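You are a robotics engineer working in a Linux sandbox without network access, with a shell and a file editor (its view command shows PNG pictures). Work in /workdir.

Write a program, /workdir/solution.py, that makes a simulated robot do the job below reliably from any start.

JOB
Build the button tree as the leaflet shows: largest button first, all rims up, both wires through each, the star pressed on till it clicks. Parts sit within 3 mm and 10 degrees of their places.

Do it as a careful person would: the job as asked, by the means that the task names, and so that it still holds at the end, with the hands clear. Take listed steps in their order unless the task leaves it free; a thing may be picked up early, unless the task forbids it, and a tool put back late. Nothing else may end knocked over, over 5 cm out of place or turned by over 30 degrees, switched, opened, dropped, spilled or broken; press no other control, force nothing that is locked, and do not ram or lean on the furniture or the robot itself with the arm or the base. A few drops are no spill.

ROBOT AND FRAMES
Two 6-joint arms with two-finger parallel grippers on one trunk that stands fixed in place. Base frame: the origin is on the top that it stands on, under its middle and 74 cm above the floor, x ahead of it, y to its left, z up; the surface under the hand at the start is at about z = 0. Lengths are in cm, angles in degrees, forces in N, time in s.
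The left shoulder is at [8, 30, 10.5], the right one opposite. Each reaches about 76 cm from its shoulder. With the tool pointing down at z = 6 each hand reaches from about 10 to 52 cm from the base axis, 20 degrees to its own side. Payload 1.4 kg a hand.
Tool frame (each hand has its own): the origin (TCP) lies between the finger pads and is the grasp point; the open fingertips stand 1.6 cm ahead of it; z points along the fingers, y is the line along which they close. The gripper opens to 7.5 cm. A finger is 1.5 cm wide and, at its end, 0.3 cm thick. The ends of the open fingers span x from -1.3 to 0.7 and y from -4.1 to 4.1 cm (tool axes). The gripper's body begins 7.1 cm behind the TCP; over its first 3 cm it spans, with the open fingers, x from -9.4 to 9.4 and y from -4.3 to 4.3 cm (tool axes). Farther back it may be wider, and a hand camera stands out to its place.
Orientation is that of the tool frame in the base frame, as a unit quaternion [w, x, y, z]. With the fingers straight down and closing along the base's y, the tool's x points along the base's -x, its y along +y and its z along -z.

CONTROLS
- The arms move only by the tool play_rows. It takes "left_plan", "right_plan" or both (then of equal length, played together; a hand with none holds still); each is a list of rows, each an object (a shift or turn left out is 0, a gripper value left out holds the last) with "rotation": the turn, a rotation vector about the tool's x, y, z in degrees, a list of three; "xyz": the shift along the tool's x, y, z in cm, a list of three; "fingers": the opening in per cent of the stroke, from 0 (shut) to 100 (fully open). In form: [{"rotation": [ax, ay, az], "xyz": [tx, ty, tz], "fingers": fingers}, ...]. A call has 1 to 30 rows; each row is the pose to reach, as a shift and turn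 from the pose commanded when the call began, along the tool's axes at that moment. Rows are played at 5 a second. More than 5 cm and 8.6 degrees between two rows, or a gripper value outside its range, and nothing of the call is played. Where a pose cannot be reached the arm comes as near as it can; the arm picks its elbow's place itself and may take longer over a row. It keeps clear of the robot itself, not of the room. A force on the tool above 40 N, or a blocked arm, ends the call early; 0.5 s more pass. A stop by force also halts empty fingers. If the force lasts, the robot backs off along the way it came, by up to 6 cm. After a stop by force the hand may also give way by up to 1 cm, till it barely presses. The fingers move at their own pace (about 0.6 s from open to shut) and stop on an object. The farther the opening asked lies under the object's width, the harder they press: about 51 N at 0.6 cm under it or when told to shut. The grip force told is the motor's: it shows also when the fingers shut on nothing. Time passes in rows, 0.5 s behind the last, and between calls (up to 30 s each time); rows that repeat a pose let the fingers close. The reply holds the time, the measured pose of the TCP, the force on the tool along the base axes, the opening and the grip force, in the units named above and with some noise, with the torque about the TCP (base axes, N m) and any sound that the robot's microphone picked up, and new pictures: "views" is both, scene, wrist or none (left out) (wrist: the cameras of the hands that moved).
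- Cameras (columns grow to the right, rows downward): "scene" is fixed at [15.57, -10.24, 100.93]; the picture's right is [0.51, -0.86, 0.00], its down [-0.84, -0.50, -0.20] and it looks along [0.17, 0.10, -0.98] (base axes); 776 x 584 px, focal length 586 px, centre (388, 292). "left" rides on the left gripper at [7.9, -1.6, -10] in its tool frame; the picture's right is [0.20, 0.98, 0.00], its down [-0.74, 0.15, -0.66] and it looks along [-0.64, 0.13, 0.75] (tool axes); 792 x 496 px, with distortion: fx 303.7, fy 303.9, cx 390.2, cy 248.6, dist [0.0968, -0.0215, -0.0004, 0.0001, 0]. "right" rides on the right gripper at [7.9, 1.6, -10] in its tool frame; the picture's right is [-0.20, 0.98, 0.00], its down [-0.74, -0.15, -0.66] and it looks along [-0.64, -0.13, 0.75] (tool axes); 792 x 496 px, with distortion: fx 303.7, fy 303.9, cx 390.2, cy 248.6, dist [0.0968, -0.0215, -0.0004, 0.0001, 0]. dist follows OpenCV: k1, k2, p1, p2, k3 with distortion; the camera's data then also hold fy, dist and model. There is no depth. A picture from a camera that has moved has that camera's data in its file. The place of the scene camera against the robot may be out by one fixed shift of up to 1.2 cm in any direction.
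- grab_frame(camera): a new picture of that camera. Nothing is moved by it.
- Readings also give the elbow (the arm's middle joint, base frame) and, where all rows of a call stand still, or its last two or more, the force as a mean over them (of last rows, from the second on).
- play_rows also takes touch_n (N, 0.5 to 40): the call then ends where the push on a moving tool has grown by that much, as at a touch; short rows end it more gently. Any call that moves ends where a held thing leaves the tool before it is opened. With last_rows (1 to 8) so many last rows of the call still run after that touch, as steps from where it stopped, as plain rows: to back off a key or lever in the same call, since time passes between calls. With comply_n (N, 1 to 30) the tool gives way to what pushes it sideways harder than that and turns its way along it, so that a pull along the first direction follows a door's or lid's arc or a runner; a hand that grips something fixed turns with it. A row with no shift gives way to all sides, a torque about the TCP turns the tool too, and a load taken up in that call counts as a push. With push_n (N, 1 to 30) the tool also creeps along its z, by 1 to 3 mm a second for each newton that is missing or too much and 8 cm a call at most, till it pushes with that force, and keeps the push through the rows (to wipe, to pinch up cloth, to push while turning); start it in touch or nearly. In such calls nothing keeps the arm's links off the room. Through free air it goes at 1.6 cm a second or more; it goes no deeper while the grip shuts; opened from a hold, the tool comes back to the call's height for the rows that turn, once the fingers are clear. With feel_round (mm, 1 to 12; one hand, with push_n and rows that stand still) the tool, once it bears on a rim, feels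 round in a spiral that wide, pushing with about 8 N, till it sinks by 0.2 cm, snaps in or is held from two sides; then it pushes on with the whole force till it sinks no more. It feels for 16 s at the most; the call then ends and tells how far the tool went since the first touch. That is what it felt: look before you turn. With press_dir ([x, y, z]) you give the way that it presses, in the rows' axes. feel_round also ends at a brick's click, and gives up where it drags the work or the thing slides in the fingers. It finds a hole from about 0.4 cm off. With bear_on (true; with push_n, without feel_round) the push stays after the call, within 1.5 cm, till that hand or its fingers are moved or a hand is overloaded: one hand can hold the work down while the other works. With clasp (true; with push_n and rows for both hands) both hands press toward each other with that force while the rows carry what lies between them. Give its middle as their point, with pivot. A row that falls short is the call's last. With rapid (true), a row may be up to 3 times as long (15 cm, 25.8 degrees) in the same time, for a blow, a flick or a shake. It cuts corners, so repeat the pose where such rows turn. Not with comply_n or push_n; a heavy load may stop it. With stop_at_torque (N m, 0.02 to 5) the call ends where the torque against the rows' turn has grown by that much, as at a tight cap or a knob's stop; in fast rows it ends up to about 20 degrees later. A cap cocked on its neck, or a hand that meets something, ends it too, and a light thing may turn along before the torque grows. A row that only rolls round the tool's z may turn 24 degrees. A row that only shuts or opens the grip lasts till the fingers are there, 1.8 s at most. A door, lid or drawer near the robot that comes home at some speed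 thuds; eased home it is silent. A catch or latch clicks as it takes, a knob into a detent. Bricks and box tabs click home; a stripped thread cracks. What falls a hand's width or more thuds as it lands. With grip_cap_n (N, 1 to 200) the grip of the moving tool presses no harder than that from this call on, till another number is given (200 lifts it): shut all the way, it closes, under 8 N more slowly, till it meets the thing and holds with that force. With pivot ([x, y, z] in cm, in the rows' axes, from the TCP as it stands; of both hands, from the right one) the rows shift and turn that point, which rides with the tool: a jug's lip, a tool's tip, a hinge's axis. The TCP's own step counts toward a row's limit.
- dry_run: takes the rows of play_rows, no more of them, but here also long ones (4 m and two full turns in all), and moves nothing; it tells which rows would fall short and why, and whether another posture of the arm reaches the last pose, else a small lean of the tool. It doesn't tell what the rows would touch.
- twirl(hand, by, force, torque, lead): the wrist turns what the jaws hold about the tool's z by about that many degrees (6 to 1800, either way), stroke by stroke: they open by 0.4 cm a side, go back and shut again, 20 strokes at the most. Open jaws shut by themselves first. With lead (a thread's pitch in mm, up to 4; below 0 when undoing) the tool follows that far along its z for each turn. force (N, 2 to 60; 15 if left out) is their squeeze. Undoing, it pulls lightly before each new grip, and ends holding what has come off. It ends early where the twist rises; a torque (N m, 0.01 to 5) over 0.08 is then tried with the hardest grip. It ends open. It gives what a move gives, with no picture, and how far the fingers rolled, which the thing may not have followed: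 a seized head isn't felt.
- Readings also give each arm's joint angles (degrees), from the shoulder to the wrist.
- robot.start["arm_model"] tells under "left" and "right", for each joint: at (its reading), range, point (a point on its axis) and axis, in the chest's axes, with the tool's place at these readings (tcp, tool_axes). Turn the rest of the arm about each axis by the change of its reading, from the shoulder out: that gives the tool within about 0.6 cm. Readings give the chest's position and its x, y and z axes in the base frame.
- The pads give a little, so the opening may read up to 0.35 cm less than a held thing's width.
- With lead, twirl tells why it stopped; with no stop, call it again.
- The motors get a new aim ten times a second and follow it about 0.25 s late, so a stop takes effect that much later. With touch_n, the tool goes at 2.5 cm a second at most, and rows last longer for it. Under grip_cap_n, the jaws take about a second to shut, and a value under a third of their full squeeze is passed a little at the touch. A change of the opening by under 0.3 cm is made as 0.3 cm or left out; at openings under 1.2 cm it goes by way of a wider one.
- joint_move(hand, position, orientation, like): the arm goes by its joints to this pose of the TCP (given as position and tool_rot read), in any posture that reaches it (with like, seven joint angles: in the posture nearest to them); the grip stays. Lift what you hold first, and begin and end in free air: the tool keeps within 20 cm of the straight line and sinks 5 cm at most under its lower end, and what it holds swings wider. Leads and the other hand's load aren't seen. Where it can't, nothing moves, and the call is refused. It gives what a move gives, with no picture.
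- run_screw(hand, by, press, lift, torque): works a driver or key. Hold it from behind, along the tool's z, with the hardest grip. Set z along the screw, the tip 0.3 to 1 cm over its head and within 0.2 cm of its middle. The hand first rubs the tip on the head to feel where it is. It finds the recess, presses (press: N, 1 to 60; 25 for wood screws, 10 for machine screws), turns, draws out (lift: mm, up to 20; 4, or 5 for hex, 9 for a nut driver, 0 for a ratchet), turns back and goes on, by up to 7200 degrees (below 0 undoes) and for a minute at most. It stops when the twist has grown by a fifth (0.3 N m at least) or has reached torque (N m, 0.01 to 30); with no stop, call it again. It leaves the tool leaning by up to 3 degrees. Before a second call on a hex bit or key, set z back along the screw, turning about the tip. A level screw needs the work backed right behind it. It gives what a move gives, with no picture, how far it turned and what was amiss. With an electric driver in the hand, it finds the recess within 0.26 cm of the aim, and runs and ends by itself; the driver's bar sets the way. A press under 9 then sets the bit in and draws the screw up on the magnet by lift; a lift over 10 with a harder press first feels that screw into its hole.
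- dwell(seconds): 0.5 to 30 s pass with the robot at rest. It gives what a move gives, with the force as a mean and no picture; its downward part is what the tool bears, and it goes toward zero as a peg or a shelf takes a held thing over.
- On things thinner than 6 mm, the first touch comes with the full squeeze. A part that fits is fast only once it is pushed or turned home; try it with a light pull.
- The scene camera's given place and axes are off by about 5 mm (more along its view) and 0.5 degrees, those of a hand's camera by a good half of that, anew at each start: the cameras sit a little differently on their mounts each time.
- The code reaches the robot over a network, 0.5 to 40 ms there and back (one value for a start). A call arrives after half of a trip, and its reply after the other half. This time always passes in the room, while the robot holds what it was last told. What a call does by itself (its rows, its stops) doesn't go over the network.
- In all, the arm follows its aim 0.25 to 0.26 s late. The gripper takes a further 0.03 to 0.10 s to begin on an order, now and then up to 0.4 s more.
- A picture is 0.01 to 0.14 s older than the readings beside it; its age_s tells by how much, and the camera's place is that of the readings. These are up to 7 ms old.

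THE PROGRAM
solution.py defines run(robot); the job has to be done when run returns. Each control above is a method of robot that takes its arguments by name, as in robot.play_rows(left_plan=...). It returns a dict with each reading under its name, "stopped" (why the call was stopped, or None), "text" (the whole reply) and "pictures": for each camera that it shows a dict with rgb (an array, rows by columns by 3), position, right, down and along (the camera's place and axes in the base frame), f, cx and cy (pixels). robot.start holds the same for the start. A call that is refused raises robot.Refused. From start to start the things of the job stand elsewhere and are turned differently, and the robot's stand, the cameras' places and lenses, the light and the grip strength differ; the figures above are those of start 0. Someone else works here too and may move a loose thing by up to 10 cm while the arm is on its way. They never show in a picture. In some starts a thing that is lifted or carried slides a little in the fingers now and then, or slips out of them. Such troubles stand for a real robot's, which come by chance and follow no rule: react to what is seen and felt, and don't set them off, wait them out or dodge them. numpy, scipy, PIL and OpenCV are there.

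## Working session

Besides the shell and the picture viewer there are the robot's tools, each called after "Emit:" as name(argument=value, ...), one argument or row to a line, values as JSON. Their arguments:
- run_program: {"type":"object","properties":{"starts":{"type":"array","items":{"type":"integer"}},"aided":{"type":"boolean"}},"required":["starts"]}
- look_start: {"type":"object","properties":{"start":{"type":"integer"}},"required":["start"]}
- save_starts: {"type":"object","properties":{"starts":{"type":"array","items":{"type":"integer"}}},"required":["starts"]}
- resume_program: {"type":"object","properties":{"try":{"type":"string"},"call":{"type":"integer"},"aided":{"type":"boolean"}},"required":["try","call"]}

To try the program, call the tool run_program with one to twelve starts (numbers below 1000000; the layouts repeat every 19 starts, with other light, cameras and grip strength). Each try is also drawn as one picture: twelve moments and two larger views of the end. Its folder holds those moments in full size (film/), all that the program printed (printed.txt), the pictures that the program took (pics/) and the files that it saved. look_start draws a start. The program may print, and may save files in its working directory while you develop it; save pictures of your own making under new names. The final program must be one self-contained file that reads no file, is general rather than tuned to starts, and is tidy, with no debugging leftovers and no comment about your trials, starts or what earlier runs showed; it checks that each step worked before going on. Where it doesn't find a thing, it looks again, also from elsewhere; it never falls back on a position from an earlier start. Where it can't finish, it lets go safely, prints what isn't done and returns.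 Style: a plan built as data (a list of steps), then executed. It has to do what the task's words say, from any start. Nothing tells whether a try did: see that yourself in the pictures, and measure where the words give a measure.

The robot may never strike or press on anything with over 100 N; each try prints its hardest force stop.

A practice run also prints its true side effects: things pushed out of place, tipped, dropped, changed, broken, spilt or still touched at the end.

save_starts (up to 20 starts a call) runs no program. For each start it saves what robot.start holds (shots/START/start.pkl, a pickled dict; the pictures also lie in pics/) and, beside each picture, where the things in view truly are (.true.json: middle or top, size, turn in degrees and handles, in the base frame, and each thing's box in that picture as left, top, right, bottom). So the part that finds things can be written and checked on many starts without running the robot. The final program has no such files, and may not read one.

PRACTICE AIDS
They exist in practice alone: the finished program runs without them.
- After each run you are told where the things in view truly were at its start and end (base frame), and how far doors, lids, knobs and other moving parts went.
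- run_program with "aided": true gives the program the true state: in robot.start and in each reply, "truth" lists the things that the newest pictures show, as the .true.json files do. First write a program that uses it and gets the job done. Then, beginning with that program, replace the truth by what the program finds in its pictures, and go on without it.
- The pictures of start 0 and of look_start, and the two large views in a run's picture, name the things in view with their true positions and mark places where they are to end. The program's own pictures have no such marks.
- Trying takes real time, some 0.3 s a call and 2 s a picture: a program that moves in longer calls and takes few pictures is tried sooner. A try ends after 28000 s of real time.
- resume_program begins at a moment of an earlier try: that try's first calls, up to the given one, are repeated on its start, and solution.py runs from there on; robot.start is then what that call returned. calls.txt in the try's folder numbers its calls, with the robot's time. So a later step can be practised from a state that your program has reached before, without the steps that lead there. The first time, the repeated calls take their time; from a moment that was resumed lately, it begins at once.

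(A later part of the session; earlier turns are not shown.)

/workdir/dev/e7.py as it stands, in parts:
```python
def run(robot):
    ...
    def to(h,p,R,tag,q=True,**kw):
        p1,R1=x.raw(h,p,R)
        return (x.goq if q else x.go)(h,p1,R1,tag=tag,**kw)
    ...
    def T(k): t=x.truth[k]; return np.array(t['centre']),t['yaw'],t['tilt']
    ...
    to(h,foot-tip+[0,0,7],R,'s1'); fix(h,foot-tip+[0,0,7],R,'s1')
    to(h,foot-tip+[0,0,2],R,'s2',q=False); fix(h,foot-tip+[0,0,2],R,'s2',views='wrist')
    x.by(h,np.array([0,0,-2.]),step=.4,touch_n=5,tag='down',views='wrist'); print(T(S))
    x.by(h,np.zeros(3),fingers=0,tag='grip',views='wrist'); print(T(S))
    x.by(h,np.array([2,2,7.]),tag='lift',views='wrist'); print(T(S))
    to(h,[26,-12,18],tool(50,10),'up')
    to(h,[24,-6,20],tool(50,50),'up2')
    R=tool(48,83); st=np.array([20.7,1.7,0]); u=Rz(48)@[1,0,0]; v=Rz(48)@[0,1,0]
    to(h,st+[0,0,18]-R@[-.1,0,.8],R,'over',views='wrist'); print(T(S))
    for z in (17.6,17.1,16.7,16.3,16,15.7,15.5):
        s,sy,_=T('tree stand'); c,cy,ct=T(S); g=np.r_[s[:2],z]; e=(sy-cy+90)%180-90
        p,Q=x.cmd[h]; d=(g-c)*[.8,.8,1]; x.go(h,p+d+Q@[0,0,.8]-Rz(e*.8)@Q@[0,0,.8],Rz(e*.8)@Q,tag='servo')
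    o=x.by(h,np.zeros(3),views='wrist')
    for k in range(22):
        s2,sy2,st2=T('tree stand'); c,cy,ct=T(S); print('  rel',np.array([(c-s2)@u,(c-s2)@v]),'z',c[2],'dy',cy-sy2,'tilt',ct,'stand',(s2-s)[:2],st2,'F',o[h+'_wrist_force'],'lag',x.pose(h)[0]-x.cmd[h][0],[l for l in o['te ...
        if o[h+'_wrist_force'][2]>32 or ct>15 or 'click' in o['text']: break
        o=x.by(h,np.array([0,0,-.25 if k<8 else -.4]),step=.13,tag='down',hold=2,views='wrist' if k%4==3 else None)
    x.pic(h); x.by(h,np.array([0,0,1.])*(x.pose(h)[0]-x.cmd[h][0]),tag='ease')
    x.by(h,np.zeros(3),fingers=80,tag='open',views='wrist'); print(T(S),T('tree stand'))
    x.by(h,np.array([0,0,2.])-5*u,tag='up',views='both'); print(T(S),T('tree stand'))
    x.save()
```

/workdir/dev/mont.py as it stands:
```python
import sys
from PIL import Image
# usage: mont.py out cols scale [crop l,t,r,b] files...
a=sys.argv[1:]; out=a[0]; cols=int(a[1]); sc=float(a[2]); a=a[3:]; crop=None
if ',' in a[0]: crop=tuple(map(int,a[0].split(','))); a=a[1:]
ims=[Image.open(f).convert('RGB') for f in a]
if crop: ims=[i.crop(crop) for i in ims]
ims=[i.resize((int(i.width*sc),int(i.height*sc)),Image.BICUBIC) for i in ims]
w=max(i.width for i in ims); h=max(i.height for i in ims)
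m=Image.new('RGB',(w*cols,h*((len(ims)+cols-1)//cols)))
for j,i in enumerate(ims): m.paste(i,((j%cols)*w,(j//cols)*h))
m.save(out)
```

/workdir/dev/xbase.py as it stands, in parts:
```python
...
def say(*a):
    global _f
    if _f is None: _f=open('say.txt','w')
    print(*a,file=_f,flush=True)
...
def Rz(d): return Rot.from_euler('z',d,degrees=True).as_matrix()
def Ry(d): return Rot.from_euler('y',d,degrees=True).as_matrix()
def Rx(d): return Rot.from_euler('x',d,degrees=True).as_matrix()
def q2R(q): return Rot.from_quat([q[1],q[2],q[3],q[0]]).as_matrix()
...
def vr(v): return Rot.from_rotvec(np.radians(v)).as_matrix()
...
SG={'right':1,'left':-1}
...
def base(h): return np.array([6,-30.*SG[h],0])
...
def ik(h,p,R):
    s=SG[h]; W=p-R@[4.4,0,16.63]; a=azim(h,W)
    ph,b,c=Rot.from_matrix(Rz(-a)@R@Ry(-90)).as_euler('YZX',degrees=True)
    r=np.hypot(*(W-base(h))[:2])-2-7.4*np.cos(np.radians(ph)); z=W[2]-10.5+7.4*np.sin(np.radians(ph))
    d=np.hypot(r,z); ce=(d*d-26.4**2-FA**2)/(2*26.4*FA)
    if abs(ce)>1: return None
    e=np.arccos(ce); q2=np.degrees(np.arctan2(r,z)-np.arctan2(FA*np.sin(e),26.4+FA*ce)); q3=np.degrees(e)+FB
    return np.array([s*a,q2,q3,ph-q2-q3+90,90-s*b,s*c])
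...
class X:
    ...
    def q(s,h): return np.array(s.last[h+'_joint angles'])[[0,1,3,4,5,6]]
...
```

Emit:
run_program(
  starts=[0],
  aided=true,
)

```text
start 0: the program ran to its end; ended at 59 s after 45 calls; force stops 0; side effects: none; picture: runs/009_start0/film.png
truly, at the start (base frame, cm): tree stand middle [20.7, 1.7, 6.4], turned 138.0 degrees; coat button middle [37.4, -15.0, 0.4], turned 80.0 degrees; coat button middle [38.2, 12.8, 0.4], turned -137.0 degrees; coat button middle [49.8, 20.4, 0.4], turned -172.0 degrees; coat button middle [25.8, -11.7, 0.4], turned 49.0 degrees; coat button middle [24.1, 20.3, 0.4], turned -93.0 degrees; coat button middle [35.5, -3.4, 0.4], turned 117.0 degrees; coat button middle [35.0, 21.6, 0.4], turned 11.0 degrees; tree star middle [12.2, -15.6, 0.9], turned 144.0 degrees; stock box middle [66.5, -32.5, 4.1], turned -90.0 degrees; stock box middle [66.5, 39.5, 4.1], turned -90.0 degrees; leaflet middle [66.3, 8.5, 13.3], turned -88.0 degrees; stock box middle [66.5, -52.5, 4.1], turned -90.0 degrees
truly, at the end (base frame, cm): tree stand middle [20.8, 1.7, 6.4], turned 138.0 degrees; coat button middle [37.4, -15.0, 0.4], turned 80.0 degrees; coat button middle [38.2, 12.8, 0.4], turned -137.0 degrees; coat button middle [49.8, 20.4, 0.4], turned -172.0 degrees; coat button middle [25.8, -11.7, 0.4], turned 49.0 degrees; coat button middle [24.1, 20.3, 0.4], turned -93.0 degrees; coat button middle [35.5, -3.4, 0.4], turned 117.0 degrees; coat button middle [35.0, 21.6, 0.4], turned 11.0 degrees; tree star middle [30.7, 12.0, 0.9], turned -133.0 degrees; stock box middle [66.5, 39.5, 4.1], turned -90.0 degrees; leaflet middle [66.3, 8.5, 13.3], turned -88.0 degrees
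(array([ 14.7, -12.7,   7.4]), 137.0, 102)
(array([20.6,  1.2, 17.7]), 153.0, 5)
  rel [-0.07  0.07] z 15.6 dy 0.0 tilt 3 stand [0. 0.] 0 F [-0.6, 0.7, 1.1] lag [ 0.14 -0.06  0.05] []
  rel [0.01 0.14] z 15.4 dy 0.0 tilt 3 stand [0. 0.] 0 F [-0.7, 0.2, 0.5] lag [0.12 0.06 0.11] []
  rel [0.07 0.07] z 15.1 dy 0.0 tilt 3 stand [0. 0.] 0 F [0.2, 0.9, 0.3] lag [0.16 0.07 0.09] []
  rel [0.07 0.07] z 15.1 dy 0.0 tilt 3 stand [0. 0.] 0 F [-0.6, -0.3, 2.0] lag [0.14 0.07 0.3 ] []
  rel [0.15 0.13] z 15.2 dy 0.0 tilt 3 stand [0. 0.] 0 F [-0.9, -1.2, 3.4] lag [0.15 0.16 0.53] []
  rel [0.15 0.13] z 15.2 dy 0.0 tilt 4 stand [0. 0.] 0 F [-1.0, -0.9, 3.4] lag [0.21 0.23 0.74] []
  rel [0.22 0.06] z 15.2 dy 0.0 tilt 4 stand [0. 0.] 0 F [-1.4, -1.0, 4.9] lag [0.24 0.21 0.97] []
  rel [0.29 0.13] z 15.2 dy 0.0 tilt 5 stand [0. 0.] 0 F [-0.1, 0.7, 4.5] lag [0.29 0.32 1.2 ] []
  rel [0.36 0.05] z 15.2 dy 0.0 tilt 5 stand [0. 0.] 0 F [-2.1, -3.6, 6.4] lag [0.29 0.33 1.42] []
  rel [0.29 0.13] z 15.2 dy -1.0 tilt 6 stand [0.1 0.1] 0 F [-3.3, -4.2, 7.4] lag [0.34 0.39 1.78] []
  rel [ 0.28 -0.01] z 15.2 dy -1.0 tilt 7 stand [0.1 0.1] 0 F [-4.0, -4.3, 9.3] lag [0.34 0.41 2.15] []
  rel [ 0.28 -0.01] z 15.3 dy -1.0 tilt 8 stand [0.1 0.1] 1 F [-4.5, -5.5, 10.7] lag [0.4  0.42 2.52] []
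  rel [ 0.28 -0.01] z 15.3 dy -1.0 tilt 9 stand [0.1 0.1] 1 F [-4.1, -5.8, 11.1] lag [0.43 0.47 2.87] []
  rel [ 0.42 -0.02] z 15.3 dy -1.0 tilt 10 stand [0.1 0.1] 1 F [-4.5, -6.3, 12.3] lag [0.4  0.51 3.17] []
  rel [ 0.28 -0.01] z 15.4 dy -1.0 tilt 11 stand [0.2 0.2] 1 F [-3.2, -6.6, 13.6] lag [0.44 0.56 3.34] []
  rel [ 0.28 -0.01] z 15.4 dy -1.0 tilt 11 stand [0.2 0.2] 2 F [-4.1, -6.5, 13.5] lag [0.48 0.6  3.69] []
  rel [ 0.35 -0.09] z 15.4 dy -1.0 tilt 13 stand [0.2 0.2] 2 F [-4.5, -6.9, 15.3] lag [0.53 0.65 4.04] []
  rel [ 0.35 -0.09] z 15.5 dy -1.0 tilt 14 stand [0.2 0.3] 2 F [-3.5, -8.0, 16.5] lag [0.46 0.78 4.42] []
  rel [ 0.49 -0.1 ] z 15.5 dy -1.0 tilt 12 stand [0.2 0.2] 2 F [-4.3, -8.5, 17.4] lag [0.53 0.77 4.71] []
  rel [ 0.35 -0.09] z 15.5 dy -1.0 tilt 13 stand [0.3 0.3] 2 F [-3.9, -9.2, 18.9] lag [0.57 0.82 5.07] []
  rel [ 0.7  -0.18] z 15.4 dy -2.0 tilt 11 stand [0.2 0.2] 2 F [-4.9, -8.8, 20.6] lag [0.59 0.83 5.27] []
  rel [ 0.84 -0.19] z 15.2 dy -2.0 tilt 14 stand [0.2 0.1] 1 F [-3.8, -10.3, 19.6] lag [0.52 0.78 5.46] []
(array([29.5, 11.5,  1.2]), -155.0, 90) (array([20.8,  1.7,  6.4]), 138.0, 0)
(array([30.7, 12. ,  0.9]), -133.0, 103) (array([20.8,  1.7,  6.4]), 138.0, 0)
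```

```bash
cd /workdir; head -3 runs/009_start0/printed.txt; ls runs/009_start0/pics/*.png | tr '\n' ' '; python dev/mont.py /tmp/m.png 3 4 330,150,460,280 $(ls runs/009_start0/pics/*right.png | sed -n '4p;6,10p')
```

```text
(array([ 12.2, -15.6,   0.9]), 144.0, 103)
(array([ 12.5, -15.5,   0.9]), 137.0, 103)
(array([ 14.7, -12.7,   7.4]), 137.0, 102)
runs/009_start0/pics/000_left.png runs/009_start0/pics/000_right.png runs/009_start0/pics/000_scene.png runs/009_start0/pics/006_right.png runs/009_start0/pics/007_right.png runs/009_start0/pics/008_right.png runs/009_start0/pics/009_right.png runs/009_start0/pics/013_right.png runs/009_start0/pics/022_right.png runs/009_start0/pics/027_right.png runs/009_start0/pics/032_right.png runs/009_start0/pics/037_right.png runs/009_start0/pics/043_right.png runs/009_start0/pics/048_right.png runs/009_start0/pics/052_right.png runs/009_start0/pics/054_right.png runs/009_start0/pics/055_right.png runs/009_start0/pics/055_scene.png 
```

View /tmp/m.png

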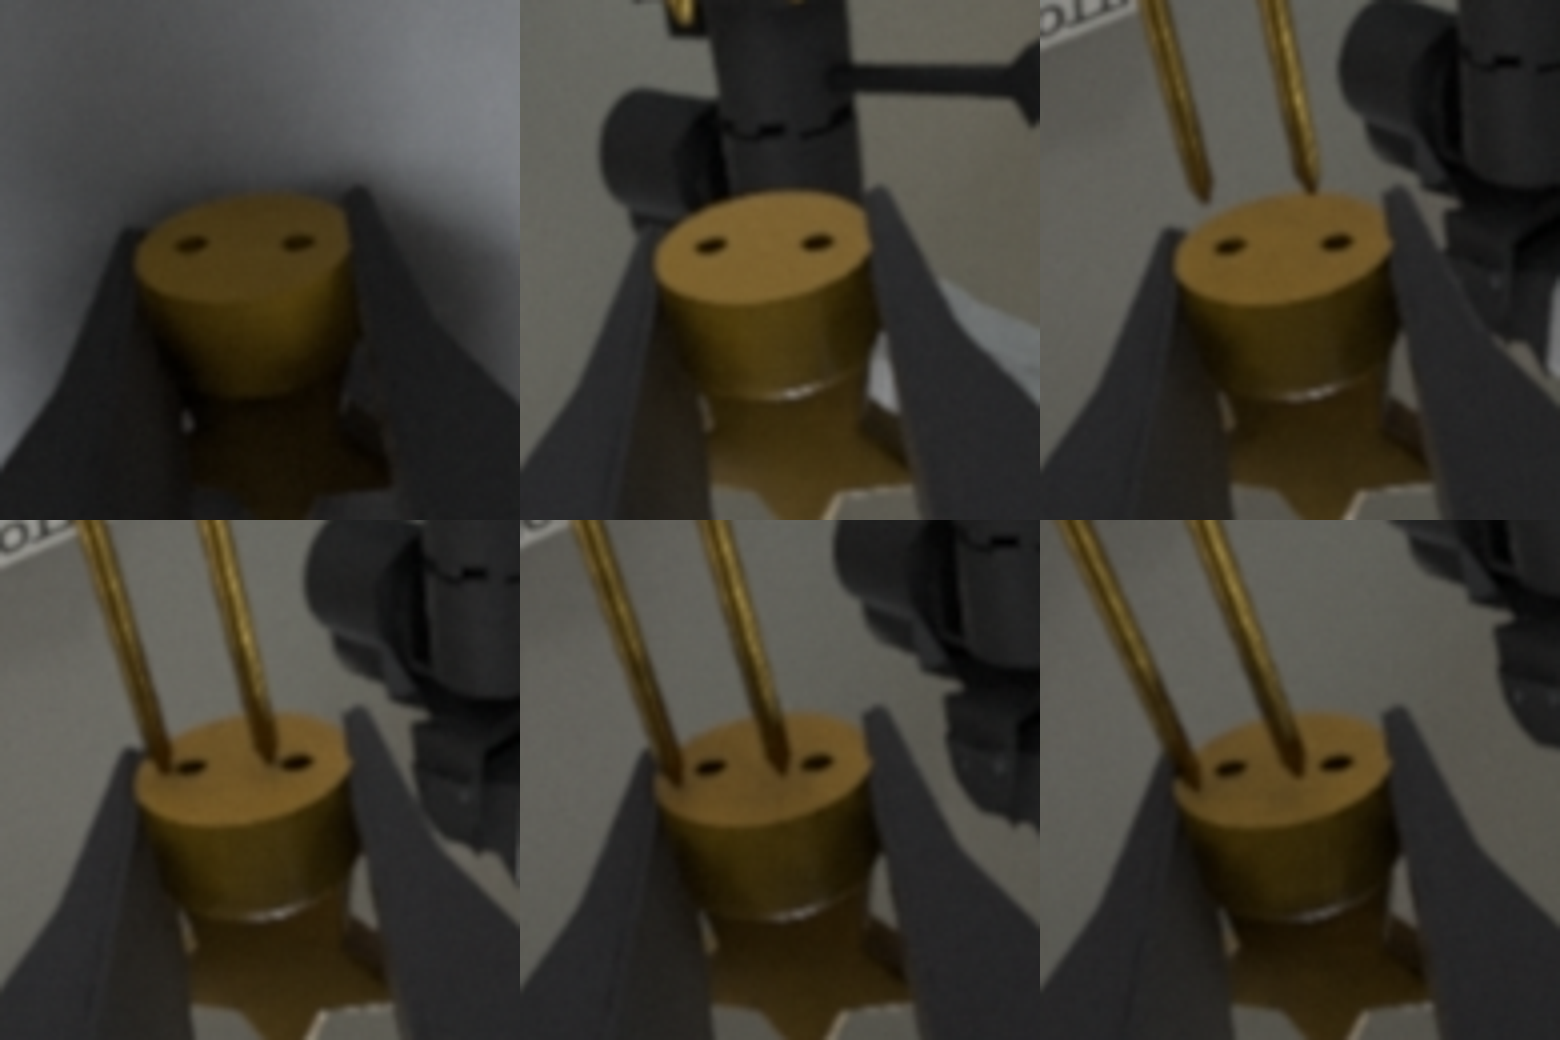

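```bash
cd /workdir/dev; python - <<'EOF'
s=open('e7.py').read()
s=s.replace("to(h,st+[0,0,18]-R@[-.1,0,.8],R,'over',views='wrist')","R=vr(-3*u)@R; to(h,st+[0,0,18]-R@[-.1,0,.8],R,'over',views='wrist')")
s=s.replace("g=np.r_[s[:2],z];","g=np.r_[s[:2],z]-.07*v;")
s=s.replace("or ct>15 or","or ct>8 or").replace("views='wrist' if k%4==3 else None","views='wrist' if k%2==1 else None")
open('e7.py','w').write(s)
EOF
cat xbase.py e7.py > ../solution.py
```

```text
(no output)
```

Emit:
run_program(
  starts=[0],
  aided=true,
)

```text
start 0: the program ran to its end; ended at 58 s after 45 calls; force stops 0; side effects: none; picture: runs/010_start0/film.png
truly, at the start (base frame, cm): tree stand middle [20.7, 1.7, 6.4], turned 138.0 degrees; coat button middle [37.4, -15.0, 0.4], turned 80.0 degrees; coat button middle [38.2, 12.8, 0.4], turned -137.0 degrees; coat button middle [49.8, 20.4, 0.4], turned -172.0 degrees; coat button middle [25.8, -11.7, 0.4], turned 49.0 degrees; coat button middle [24.1, 20.3, 0.4], turned -93.0 degrees; coat button middle [35.5, -3.4, 0.4], turned 117.0 degrees; coat button middle [35.0, 21.6, 0.4], turned 11.0 degrees; tree star middle [12.2, -15.6, 0.9], turned 144.0 degrees; stock box middle [66.5, -32.5, 4.1], turned -90.0 degrees; stock box middle [66.5, 39.5, 4.1], turned -90.0 degrees; leaflet middle [66.3, 8.5, 13.3], turned -88.0 degrees; stock box middle [66.5, -52.5, 4.1], turned -90.0 degrees
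truly, at the end (base frame, cm): tree stand middle [20.7, 2.0, 6.4], turned 135.0 degrees; coat button middle [37.4, -15.0, 0.4], turned 80.0 degrees; coat button middle [38.2, 12.8, 0.4], turned -137.0 degrees; coat button middle [49.8, 20.4, 0.4], turned -172.0 degrees; coat button middle [25.8, -11.7, 0.4], turned 49.0 degrees; coat button middle [24.1, 20.3, 0.4], turned -93.0 degrees; coat button middle [35.5, -3.4, 0.4], turned 117.0 degrees; coat button middle [35.0, 21.6, 0.4], turned 11.0 degrees; tree star middle [20.7, 2.0, 14.1], turned 135.0 degrees; stock box middle [66.5, 39.5, 4.1], turned -90.0 degrees; leaflet middle [66.3, 8.5, 13.3], turned -88.0 degrees
 103)
(array([ 12.4, -15.6,   0.9]), 137.0, 104)
(array([ 14.7, -12.6,   7.4]), 138.0, 101)
(array([20.4,  1.4, 17.6]), 153.0, 5)
  rel [0. 0.] z 15.5 dy 0.0 tilt 2 stand [0. 0.] 0 F [-0.3, -0.3, 0.9] lag [ 0.19 -0.07  0.09] []
  rel [0.07 0.07] z 15.3 dy 0.0 tilt 2 stand [0. 0.] 0 F [0.3, 0.4, 0.4] lag [ 0.22 -0.02  0.12] []
  rel [0. 0.] z 15.1 dy 0.0 tilt 2 stand [0. 0.] 0 F [0.7, -0.6, 1.2] lag [ 0.25 -0.08  0.16] []
  rel [0. 0.] z 14.9 dy 0.0 tilt 1 stand [0. 0.] 0 F [0.6, 0.7, 1.7] lag [ 0.23 -0.07  0.25] []
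  rel [0. 0.] z 14.6 dy 0.0 tilt 1 stand [0. 0.] 0 F [0.5, 1.1, 1.3] lag [ 0.21 -0.04  0.17] []
  rel [0.07 0.07] z 14.3 dy 0.0 tilt 2 stand [0. 0.] 0 F [0.3, -0.4, 1.2] lag [0.15 0.02 0.12] []
  rel [0.07 0.07] z 14.3 dy 0.0 tilt 1 stand [0. 0.] 0 F [0.1, -1.3, 2.2] lag [ 0.2  -0.02  0.32] []
  rel [0. 0.] z 14.3 dy 0.0 tilt 0 stand [0.1 0.1] 0 F [-3.1, -3.6, 3.5] lag [0.29 0.08 0.54] []
  rel [0. 0.] z 14.3 dy 0.0 tilt 1 stand [0.1 0.1] 0 F [-2.9, -3.8, 5.0] lag [0.28 0.09 0.76] []
  rel [0. 0.] z 14.3 dy 0.0 tilt 2 stand [0.1 0.2] 1 F [-3.4, -2.9, 5.1] lag [0.33 0.18 1.14] []
  rel [0. 0.] z 14.3 dy 0.0 tilt 2 stand [0.1 0.2] 1 F [-3.8, -4.5, 6.9] lag [0.31 0.18 1.49] []
  rel [ 0.14 -0.01] z 14.3 dy 0.0 tilt 4 stand [0.1 0.2] 2 F [-4.2, -5.8, 7.2] lag [0.37 0.31 1.82] []
  rel [ 0.14 -0.01] z 14.2 dy 0.0 tilt 3 stand [0.1 0.3] 2 F [-4.9, -5.7, 10.1] lag [0.35 0.42 2.05] []
  rel [ 0.21 -0.08] z 14.2 dy 0.0 tilt 3 stand [0.1 0.3] 2 F [-6.3, -5.6, 10.1] lag [0.42 0.42 2.4 ] []
  rel [ 0.14 -0.01] z 14.2 dy 0.0 tilt 3 stand [0.2 0.3] 2 F [-4.6, -6.6, 11.9] lag [0.45 0.38 2.72] []
  rel [ 0.21 -0.08] z 14.2 dy 0.0 tilt 3 stand [0.2 0.4] 3 F [-5.9, -5.4, 13.1] lag [0.51 0.45 3.05] []
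  rel [ 0.21 -0.08] z 14.3 dy 0.0 tilt 3 stand [0.2 0.4] 3 F [-5.3, -6.2, 14.4] lag [0.54 0.48 3.22] []
  rel [ 0.28 -0.16] z 14.3 dy 0.0 tilt 3 stand [0.2 0.4] 3 F [-4.2, -5.1, 14.2] lag [0.48 0.55 3.47] []
  rel [ 0.35 -0.09] z 14.3 dy 0.0 tilt 3 stand [0.2 0.4] 3 F [-6.2, -9.1, 16.6] lag [0.55 0.6  3.76] []
  rel [ 0.28 -0.16] z 14.3 dy 0.0 tilt 3 stand [0.2 0.5] 3 F [-6.2, -7.1, 18.0] lag [0.55 0.63 4.11] []
  rel [ 0.28 -0.16] z 14.3 dy 0.0 tilt 3 stand [0.2 0.5] 3 F [-7.0, -8.4, 18.8] lag [0.54 0.68 4.43] []
  rel [ 0.35 -0.09] z 14.3 dy 0.0 tilt 3 stand [0.2 0.5] 3 F [-6.3, -10.0, 20.5] lag [0.57 0.71 4.75] []
(array([20.7,  2. , 14.1]), 135.0, 0) (array([20.7,  2. ,  6.4]), 135.0, 0)
(array([20.7,  2. , 14.1]), 135.0, 0) (array([20.7,  2. ,  6.4]), 135.0, 0)
```

```bash
cd /workdir/dev; cat > stiff.py <<'EOF'
import pickle,re,sys
from xbase import *
def chain(h,q):
    s=SG[h]; A=Rz(s*q[0]); p=base(h)+A@[2,0,10.5]; P=[base(h),p]; Ax=[s*UP,A[:,1]]
    A=A@Ry(q[1]); p=p+A@[0,0,26.4]; P.append(p);Ax.append(A[:,1]); A=A@Ry(q[2]-90); p=p+A@[24.5,0,6];P.append(p);Ax.append(A[:,1])
    A=A@Ry(q[3]); p=p+A@[7.4,0,0]; P.append(p);Ax.append(-s*A[:,2]); A=A@Rz(-s*(q[4]-90)); P.append(p);Ax.append(s*A[:,0]); A=A@Rx(s*q[5])@Ry(90)
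    return np.array(P),np.array(Ax),p+A@[4.4,0,16.63],A
h='right'; D=[];TT=[]
for run in ('009_start0','010_start0','008_start0'):
    log=[o for t,o in pickle.load(open(f'../runs/{run}/log.pkl','rb')) if 'right_position' in o and t!='start']
    lines=[l for l in open(f'../runs/{run}/say.txt') if ' right at ' in l]
    k=0
    for l in lines:
        t=float(l.split()[-1]); o=[o for o in log if o['t']==t][0]
        v=[np.array(s.split(),float) for s in re.findall(r'\[([^\],]*)\]',l)]
        pm=np.array(o['right_position']); Rm=q2R(o['right_tool_rot']); qc=ik(h,pm-v[1],vr(v[2]).T@Rm); q=ik(h,pm,Rm)
        P,Ax,p,A=chain(h,q); F=np.array(o['right_wrist_force']); M=np.array(o['right_wrist_torque'])
        tau=((np.cross(p-P,F)/100+M)*Ax).sum(1)
        if 'touch' not in l: D.append(q-qc); TT.append(tau)
        if run=='010_start0' and l.startswith('down'): print(q-qc,tau)
D=np.array(D);TT=np.array(TT)
for j in range(6):
    a=np.polyfit(D[:,j],TT[:,j],1); print(j,a,'Nm/rad',a[0]*57.3,np.std(TT[:,j]-np.polyval(a,D[:,j])),np.ptp(D[:,j]))
EOF
python stiff.py; tail -4 ../runs/010_start0/calls.txt | cut -c1-200; grep -h '!' ../runs/010_start0/say.txt | sort | uniq -c
```

```text
[ 0.32 -0.71 -0.26  1.53 -0.05  0.75] [-0.17 -0.13 -0.07  0.11  0.08 -0.03]
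[-0.47 -0.07 -0.02 -0.29 -0.43 -0.74] [-0.07 -0.05 -0.18 -0.04  0.02 -0.04]
[-0.52 -0.27  0.02 -0.15 -0.4  -0.68] [-0.31 -0.29 -0.24 -0.07  0.18 -0.12]
[-0.49 -0.39  0.06 -0.36 -0.42 -0.7 ] [-0.13 -0.46 -0.76 -0.31  0.03 -0.03]
[-0.53 -0.32  0.15 -0.42 -0.65 -0.61] [-0.03 -0.29 -0.67 -0.24 -0.05 -0.03]
[-0.43 -0.19 -0.   -0.13 -0.66 -0.6 ] [-0.15 -0.3  -0.29 -0.1   0.11 -0.09]
[-0.5  -0.42  0.21 -0.88 -0.6  -0.6 ] [-0.2  -0.61 -0.43 -0.19  0.22 -0.14]
[-0.52 -0.1  -0.14 -1.4  -0.09 -0.46] [ 0.54 -1.1  -0.41 -0.28  0.19 -0.1 ]
[-0.45 -0.23 -0.02 -2.16  0.   -0.73] [ 0.46 -1.57 -0.92 -0.54  0.24 -0.09]
[-0.48 -0.2  -0.01 -3.55  0.18 -0.71] [ 0.72 -1.56 -1.11 -0.61  0.09 -0.09]
[-0.43 -0.78 -0.11 -3.47  0.26 -0.63] [ 0.61 -2.13 -1.36 -0.81  0.3  -0.14]
[-0.46 -0.44 -0.19 -5.02  0.52 -0.66] [ 0.59 -2.26 -1.13 -0.81  0.4  -0.18]
[-0.37 -0.28 -0.3  -5.87  0.63 -0.95] [ 0.82 -3.12 -2.1  -1.31  0.33 -0.13]
[-0.43 -0.5  -0.33 -6.62  0.83 -1.01] [ 1.27 -3.13 -2.09 -1.35  0.18 -0.09]
[-0.41 -0.62 -0.12 -7.92  0.96 -1.47] [ 0.56 -3.68 -2.38 -1.61  0.47 -0.23]
[-0.44 -0.62 -0.32 -8.64  1.18 -1.63] [ 1.13 -3.97 -2.96 -1.84  0.17 -0.23]
[-0.47 -0.43 -0.23 -9.74  1.17 -1.94] [ 0.77 -4.33 -3.05 -2.    0.36 -0.31]
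[-0.36 -0.84 -0.41 -9.52  1.12 -2.15] [ 0.58 -4.33 -3.28 -2.12  0.28 -0.31]
[ -0.45  -0.4   -0.3  -11.52   1.1   -2.65] [ 0.69 -4.97 -2.78 -2.23  0.56 -0.47]
[ -0.48  -0.92  -0.36 -11.65   0.99  -2.77] [ 0.88 -5.39 -3.67 -2.6   0.31 -0.44]
[ -0.37  -0.73  -0.4  -13.04   1.17  -3.25] [ 0.96 -5.55 -3.36 -2.62  0.36 -0.5 ]
[ -0.39  -0.65  -0.38 -14.31   1.21  -3.49] [ 0.57 -6.08 -3.33 -2.87  0.49 -0.64]
[ -0.48  -0.86  -0.55 -14.89   1.14  -3.6 ] [ 0.51 -6.65 -3.86 -3.25  0.43 -0.59]
42 55.2 s grab_frame
43 56.1 s play_rows
44 57.0 s play_rows
45 58.0 s play_rows
      1    ! ["stopped in row 5 (right hand): the force on the tool changed by as much as was asked; the commanded pose now lies on the row's line, as far along as the tool got"]
      1    ! ['heard: snap']Traceback (most recent call last):
  File "/workdir/dev/stiff.py", line 19, in <module>
    if 'touch' not in l: D.append(q-qc); TT.append(tau)
                                  ~^~~
TypeError: unsupported operand type(s) for -: 'float' and 'NoneType'
```

```bash
cd /workdir/dev; grep -B3 -A4 'snap' ../runs/010_start0/say.txt; sed -i "s/if 'touch' not in l:/if 'touch' not in l and qc is not None:/; s/if run=='010_start0' and/if 0 and/" stiff.py; python stiff.py; python - <<'EOF'
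import pickle
log=pickle.load(open('/workdir/runs/010_start0/log.pkl','rb'))
for t,o in log:
    if 'snap' in o.get('text',''): print({k:v for k,v in o.items() if k not in('pictures','truth','text')}); print(o['text'][-200:]); print([x for x in o['truth'] if 'tree' in x['name']])
EOF
```

```text
down right at [19.4   2.07 14.08] err [0.33 0.18 1.14] [ 3.17 -0.4  -0.62] F [-3.4, -2.9, 5.1] w 2.3 50.7 t 33.0
down right at [19.38  2.07 14.03] err [0.31 0.18 1.49] [ 3.84 -0.36 -0.65] F [-3.8, -4.5, 6.9] w 2.3 51.0 t 34.7
down right at [19.44  2.2  13.96] err [0.37 0.31 1.82] [ 5.11 -0.39 -0.94] F [-4.2, -5.8, 7.2] w 2.3 51.0 t 36.4
   ! ['heard: snap']
down right at [19.42  2.31 13.79] err [0.35 0.42 2.05] [ 5.67 -0.55 -0.95] F [-4.9, -5.7, 10.1] w 2.27 51.4 t 38.1
down right at [19.49  2.31 13.74] err [0.42 0.42 2.4 ] [ 6.61 -0.59 -1.21] F [-6.3, -5.6, 10.1] w 2.27 50.8 t 39.8
down right at [19.52  2.27 13.66] err [0.45 0.38 2.72] [ 7.45 -0.84 -1.31] F [-4.6, -6.6, 11.9] w 2.27 51.4 t 41.5
down right at [19.58  2.34 13.59] err [0.51 0.45 3.05] [ 8.24 -0.93 -1.56] F [-5.9, -5.4, 13.1] w 2.27 51.2 t 43.3
0 [-0.1   0.07] Nm/rad -5.982590542161687 0.3367934265122578 2.158645785739708
1 [ 0.08 -0.97] Nm/rad 4.360478726024372 1.7837832308167094 11.178404192181361
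2 [ 0.11 -0.87] Nm/rad 6.3085338403075495 1.1671154970030397 19.733644205447746
3 [ 0.15 -0.17] Nm/rad 8.52111909105968 0.5591697794581206 19.36406781117823
4 [0.09 0.09] Nm/rad 5.3391498481434025 0.1687666075513342 4.593659722472694
5 [ 0.11 -0.01] Nm/rad 6.126007813866827 0.07737855841346217 5.553001695021481
{'stopped': None, 't': 38.1, 'left_position': [39.97, 29.68, 11.43], 'left_tool_rot': [0.004, -0.004, 1.0, -0.004], 'left_wrist_force': [-0.1, 0.7, -0.4], 'left_mean force': [-0.06, 0.03, 0.13], 'left_wrist_torque': [-0.02, 0.01, -0.03], 'left_width': 7.5, 'left_grasp_force': 0.1, 'left_joint angles': [0.2, 24.6, 0.0, 76.9, 78.0, 89.5, 0.7], 'left_elbow': [19.01, 29.91, 34.5], 'right_position': [19.42, 2.31, 13.79], 'right_tool_rot': [0.663, -0.188, 0.688, 0.229], 'right_wrist_force': [-4.9, -5.7, 10.1], 'right_mean force': [-4.76, -6.23, 9.82], 'right_wrist_torque': [-0.12, 0.04, 0.0], 'right_width': 2.27, 'right_grasp_force': 51.4, 'right_joint angles': [90.3, -9.8, 0.0, 158.6, -57.2, 146.0, 5.2], 'right_elbow': [6.01, -32.5, 36.49], "right joints allow a turn about the tool's z of": [110.0, -100.0], 'chest position': [-0.0, 0.0, 10.5], 'chest axes': [[1.0, 0.0, 0.0001], [0.0, 1.0, 0.0], [-0.0001, 0.0, 1.0]], 'heard': 'snap'}
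.01, -32.5, 36.49]
right joints allow a turn about the tool's z of: [110.0, -100.0]
chest position: [-0.0, 0.0, 10.5]
chest axes: [[1.0, 0.0, 0.0001], [0.0, 1.0, 0.0], [-0.0001, 0.0, 1.0]]
heard: snap
[{'name': 'tree stand', 'centre': [20.8, 2.0, 6.6], 'size': [10.0, 10.0, 12.9], 'yaw': 137.0, 'tilt': 2, 'foot_top_z': [0.0, 13.2]}, {'name': 'tree star', 'centre': [20.9, 2.1, 14.2], 'size': [3.6, 2.4, 4.4], 'yaw': 137.0, 'tilt': 3, 'foot_top_z': [11.9, 16.5]}]
```

```bash
cd /workdir
cut -c1-250 runs/007_start1/printed.txt | head -8; python - <<'EOF'
import pickle,numpy as np
np.set_printoptions(precision=2,suppress=True,linewidth=200)
S=pickle.load(open('/workdir/runs/006_start0/stairs.pkl','rb'))
for j in range(6):
    print(j,'cmd',np.array([s[1] for s in S if s[0]==j])); print('  got',np.array([s[2][j] for s in S if s[0]==j]))
print(np.array([s[2] for s in S if s[0]==0]).T)
EOF
python dev/mont.py /tmp/m.png 2 1 runs/006_start0/pics/114_left.png runs/006_start0/pics/121_left.png runs/006_start0/pics/127_left.png runs/006_start0/pics/147_left.png
```

```text
rows 1 0 rad [-2.5 -2.4 -2.1 -1.8 -2.3 -2.  -2.4 -1.9 -2.4] tan [1.  1.1 1.4 1.5 1.1 1.4 1.1 1.1 0.8] z [-0.5 -0.8 -0.1 -0.3 -0.8 -0.2 -0.8 -0.2 -0.9] settle [0.3 0.1 0.  0.4 0.1 0. ]
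rows 3 0 rad [-3.2 -2.2 -2.3 -2.6 -3.1 -2.7 -2.9 -2.4 -2.5] tan [1.5 1.5 1.2 1.1 0.7 1.2 0.8 1.6 1.3] z [-0.3  0.3  0.  -0.4 -0.4  0.3  0.   0.4  0.3] settle [0.  0.  0.  0.1 0.3 0. ]
rows 8 0 rad [-2.9 -2.3 -2.4 -2.4 -2.5 -2.6 -2.4 -2.6 -3.1] tan [1.8 1.2 1.1 1.2 1.1 0.9 0.8 1.2 0.6] z [ 0.2  0.5  0.6  0.1  0.6  0.6 -0.1  0.6  0.2] settle [ 0.1  0.   0.   0.1 -0.1  0. ]
rows 3 3 rad [-3.9 -3.  -2.5 -3.1 -2.9 -3.  -3.7 -3.2 -3.3] tan [0.5 0.7 1.  1.3 1.3 1.2 1.1 1.  1.2] z [-0.1  0.3 -0.1  0.2  1.   0.6  0.3  0.7  0.6] settle [0. 0. 0. 0. 0. 0.]
rows 1 0 rad [-3.2 -3.8 -3.8 -2.9 -2.9 -3.4 -3.8 -4.3 -4.6] tan [-1.4 -2.2 -1.7 -1.6 -1.5 -1.8 -2.  -1.5 -2. ] z [-0.6 -1.2 -0.8 -0.1 -0.4 -1.7 -1.4 -1.4 -1.2] settle [-0.1 -0.2 -1.   0.3 -0.1  0. ]
rows 3 0 rad [-4.4 -3.3 -2.9 -3.7 -3.8 -4.  -3.7 -3.3 -3.4] tan [-1.7 -1.7 -2.  -1.7 -2.  -2.1 -2.  -1.7 -2.1] z [-0.7 -1.  -0.4 -0.7 -1.2 -1.6 -1.1  0.1 -0.3] settle [ 0.2  0.2  0.   0.2 -0.   0. ]
rows 8 0 rad [-3.8 -3.9 -4.2 -3.4 -4.2 -3.8 -3.5 -3.  -3.7] tan [-1.9 -2.4 -2.1 -2.  -1.9 -1.5 -1.8 -2.1 -2. ] z [-1.1 -0.5 -1.1 -0.5 -1.2 -0.1 -0.2  0.5 -0.3] settle [-0.1  0.   0.   0.   0.  -0.1]
rows 3 3 rad [-4.  -3.9 -3.9 -3.7 -4.3 -4.1 -4.1 -4.4 -3.6] tan [-2.  -2.4 -2.2 -1.8 -2.1 -2.3 -1.8 -2.1 -2.1] z [-0.9 -0.6 -0.8 -0.8 -0.3 -0.9 -0.7 -0.7 -0.5] settle [-0.1  0.   0.  -0.1  0.   0. ]
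0 cmd [ 0.15  0.3   0.45  0.6   0.75  0.6   0.45  0.3   0.15  0.   -0.15 -0.3  -0.45 -0.3  -0.15  0.  ]
  got [ 0.34  0.34  0.46  0.47  0.59  0.43  0.37  0.23  0.19  0.07 -0.1  -0.4  -0.48 -0.42 -0.21 -0.01]
1 cmd [ 0.2  0.4  0.6  0.8  1.   0.8  0.6  0.4  0.2  0.  -0.2 -0.4 -0.6 -0.4 -0.2  0. ]
  got [-0.19 -0.06 -0.04 -0.03  0.12  0.24  0.26  0.12  0.24  0.13  0.02 -0.39 -0.37 -0.38 -0.45 -0.34]
2 cmd [ 0.2  0.4  0.6  0.8  1.   0.8  0.6  0.4  0.2  0.  -0.2 -0.4 -0.6 -0.4 -0.2  0. ]
  got [ 0.31  0.88  0.85  0.91  0.98  1.    0.67  0.01  0.17 -0.05  0.02  0.02 -0.49 -0.51  0.06 -0.03]
3 cmd [ 0.35  0.7   1.05  1.4   1.75  1.4   1.05  0.7   0.35  0.   -0.35 -0.7  -1.05 -0.7  -0.35  0.  ]
  got [-0.07 -0.01  0.18  0.75  0.92  1.02  0.9   1.04  1.02  1.02  0.25 -0.12 -0.78 -0.9  -0.66 -0.51]
4 cmd [ 0.35  0.7   1.05  1.4   1.75  1.4   1.05  0.7   0.35  0.   -0.35 -0.7  -1.05 -0.7  -0.35  0.  ]
  got [ 0.05  0.13  0.35  0.74  1.09  1.36  1.26  1.12  1.14  0.44  0.25 -0.26 -0.44 -0.51 -0.35 -0.48]
5 cmd [ 0.35  0.7   1.05  1.4   1.75  1.4   1.05  0.7   0.35  0.   -0.35 -0.7  -1.05 -0.7  -0.35  0.  ]
  got [-0.16  0.18  0.33  0.59  0.92  1.03  1.    0.9   0.81  0.73  0.28 -0.1  -0.44 -0.44 -0.4  -0.33]
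[[ 0.34  0.34  0.46  0.47  0.59  0.43  0.37  0.23  0.19  0.07 -0.1  -0.4  -0.48 -0.42 -0.21 -0.01]
 [-0.04 -0.04 -0.14 -0.12 -0.02 -0.06 -0.03 -0.07 -0.05 -0.06 -0.09 -0.1  -0.17 -0.18 -0.19 -0.16]
 [ 0.22  0.22  0.35  0.35  0.23  0.26  0.22  0.11  0.05  0.06  0.13  0.21  0.3   0.29  0.33  0.25]
 [ 0.29  0.29  0.21  0.19  0.21  0.22  0.26  0.15  0.24  0.23  0.19  0.13 -0.02  0.01 -0.02  0.04]
 [-0.32 -0.32 -0.41 -0.41 -0.38 -0.42 -0.31 -0.38 -0.26 -0.28 -0.33 -0.39 -0.36 -0.36 -0.33 -0.25]
 [-0.16 -0.16 -0.17 -0.16 -0.15 -0.19 -0.16 -0.19 -0.1  -0.11 -0.16 -0.19 -0.17 -0.21 -0.26 -0.09]]
```

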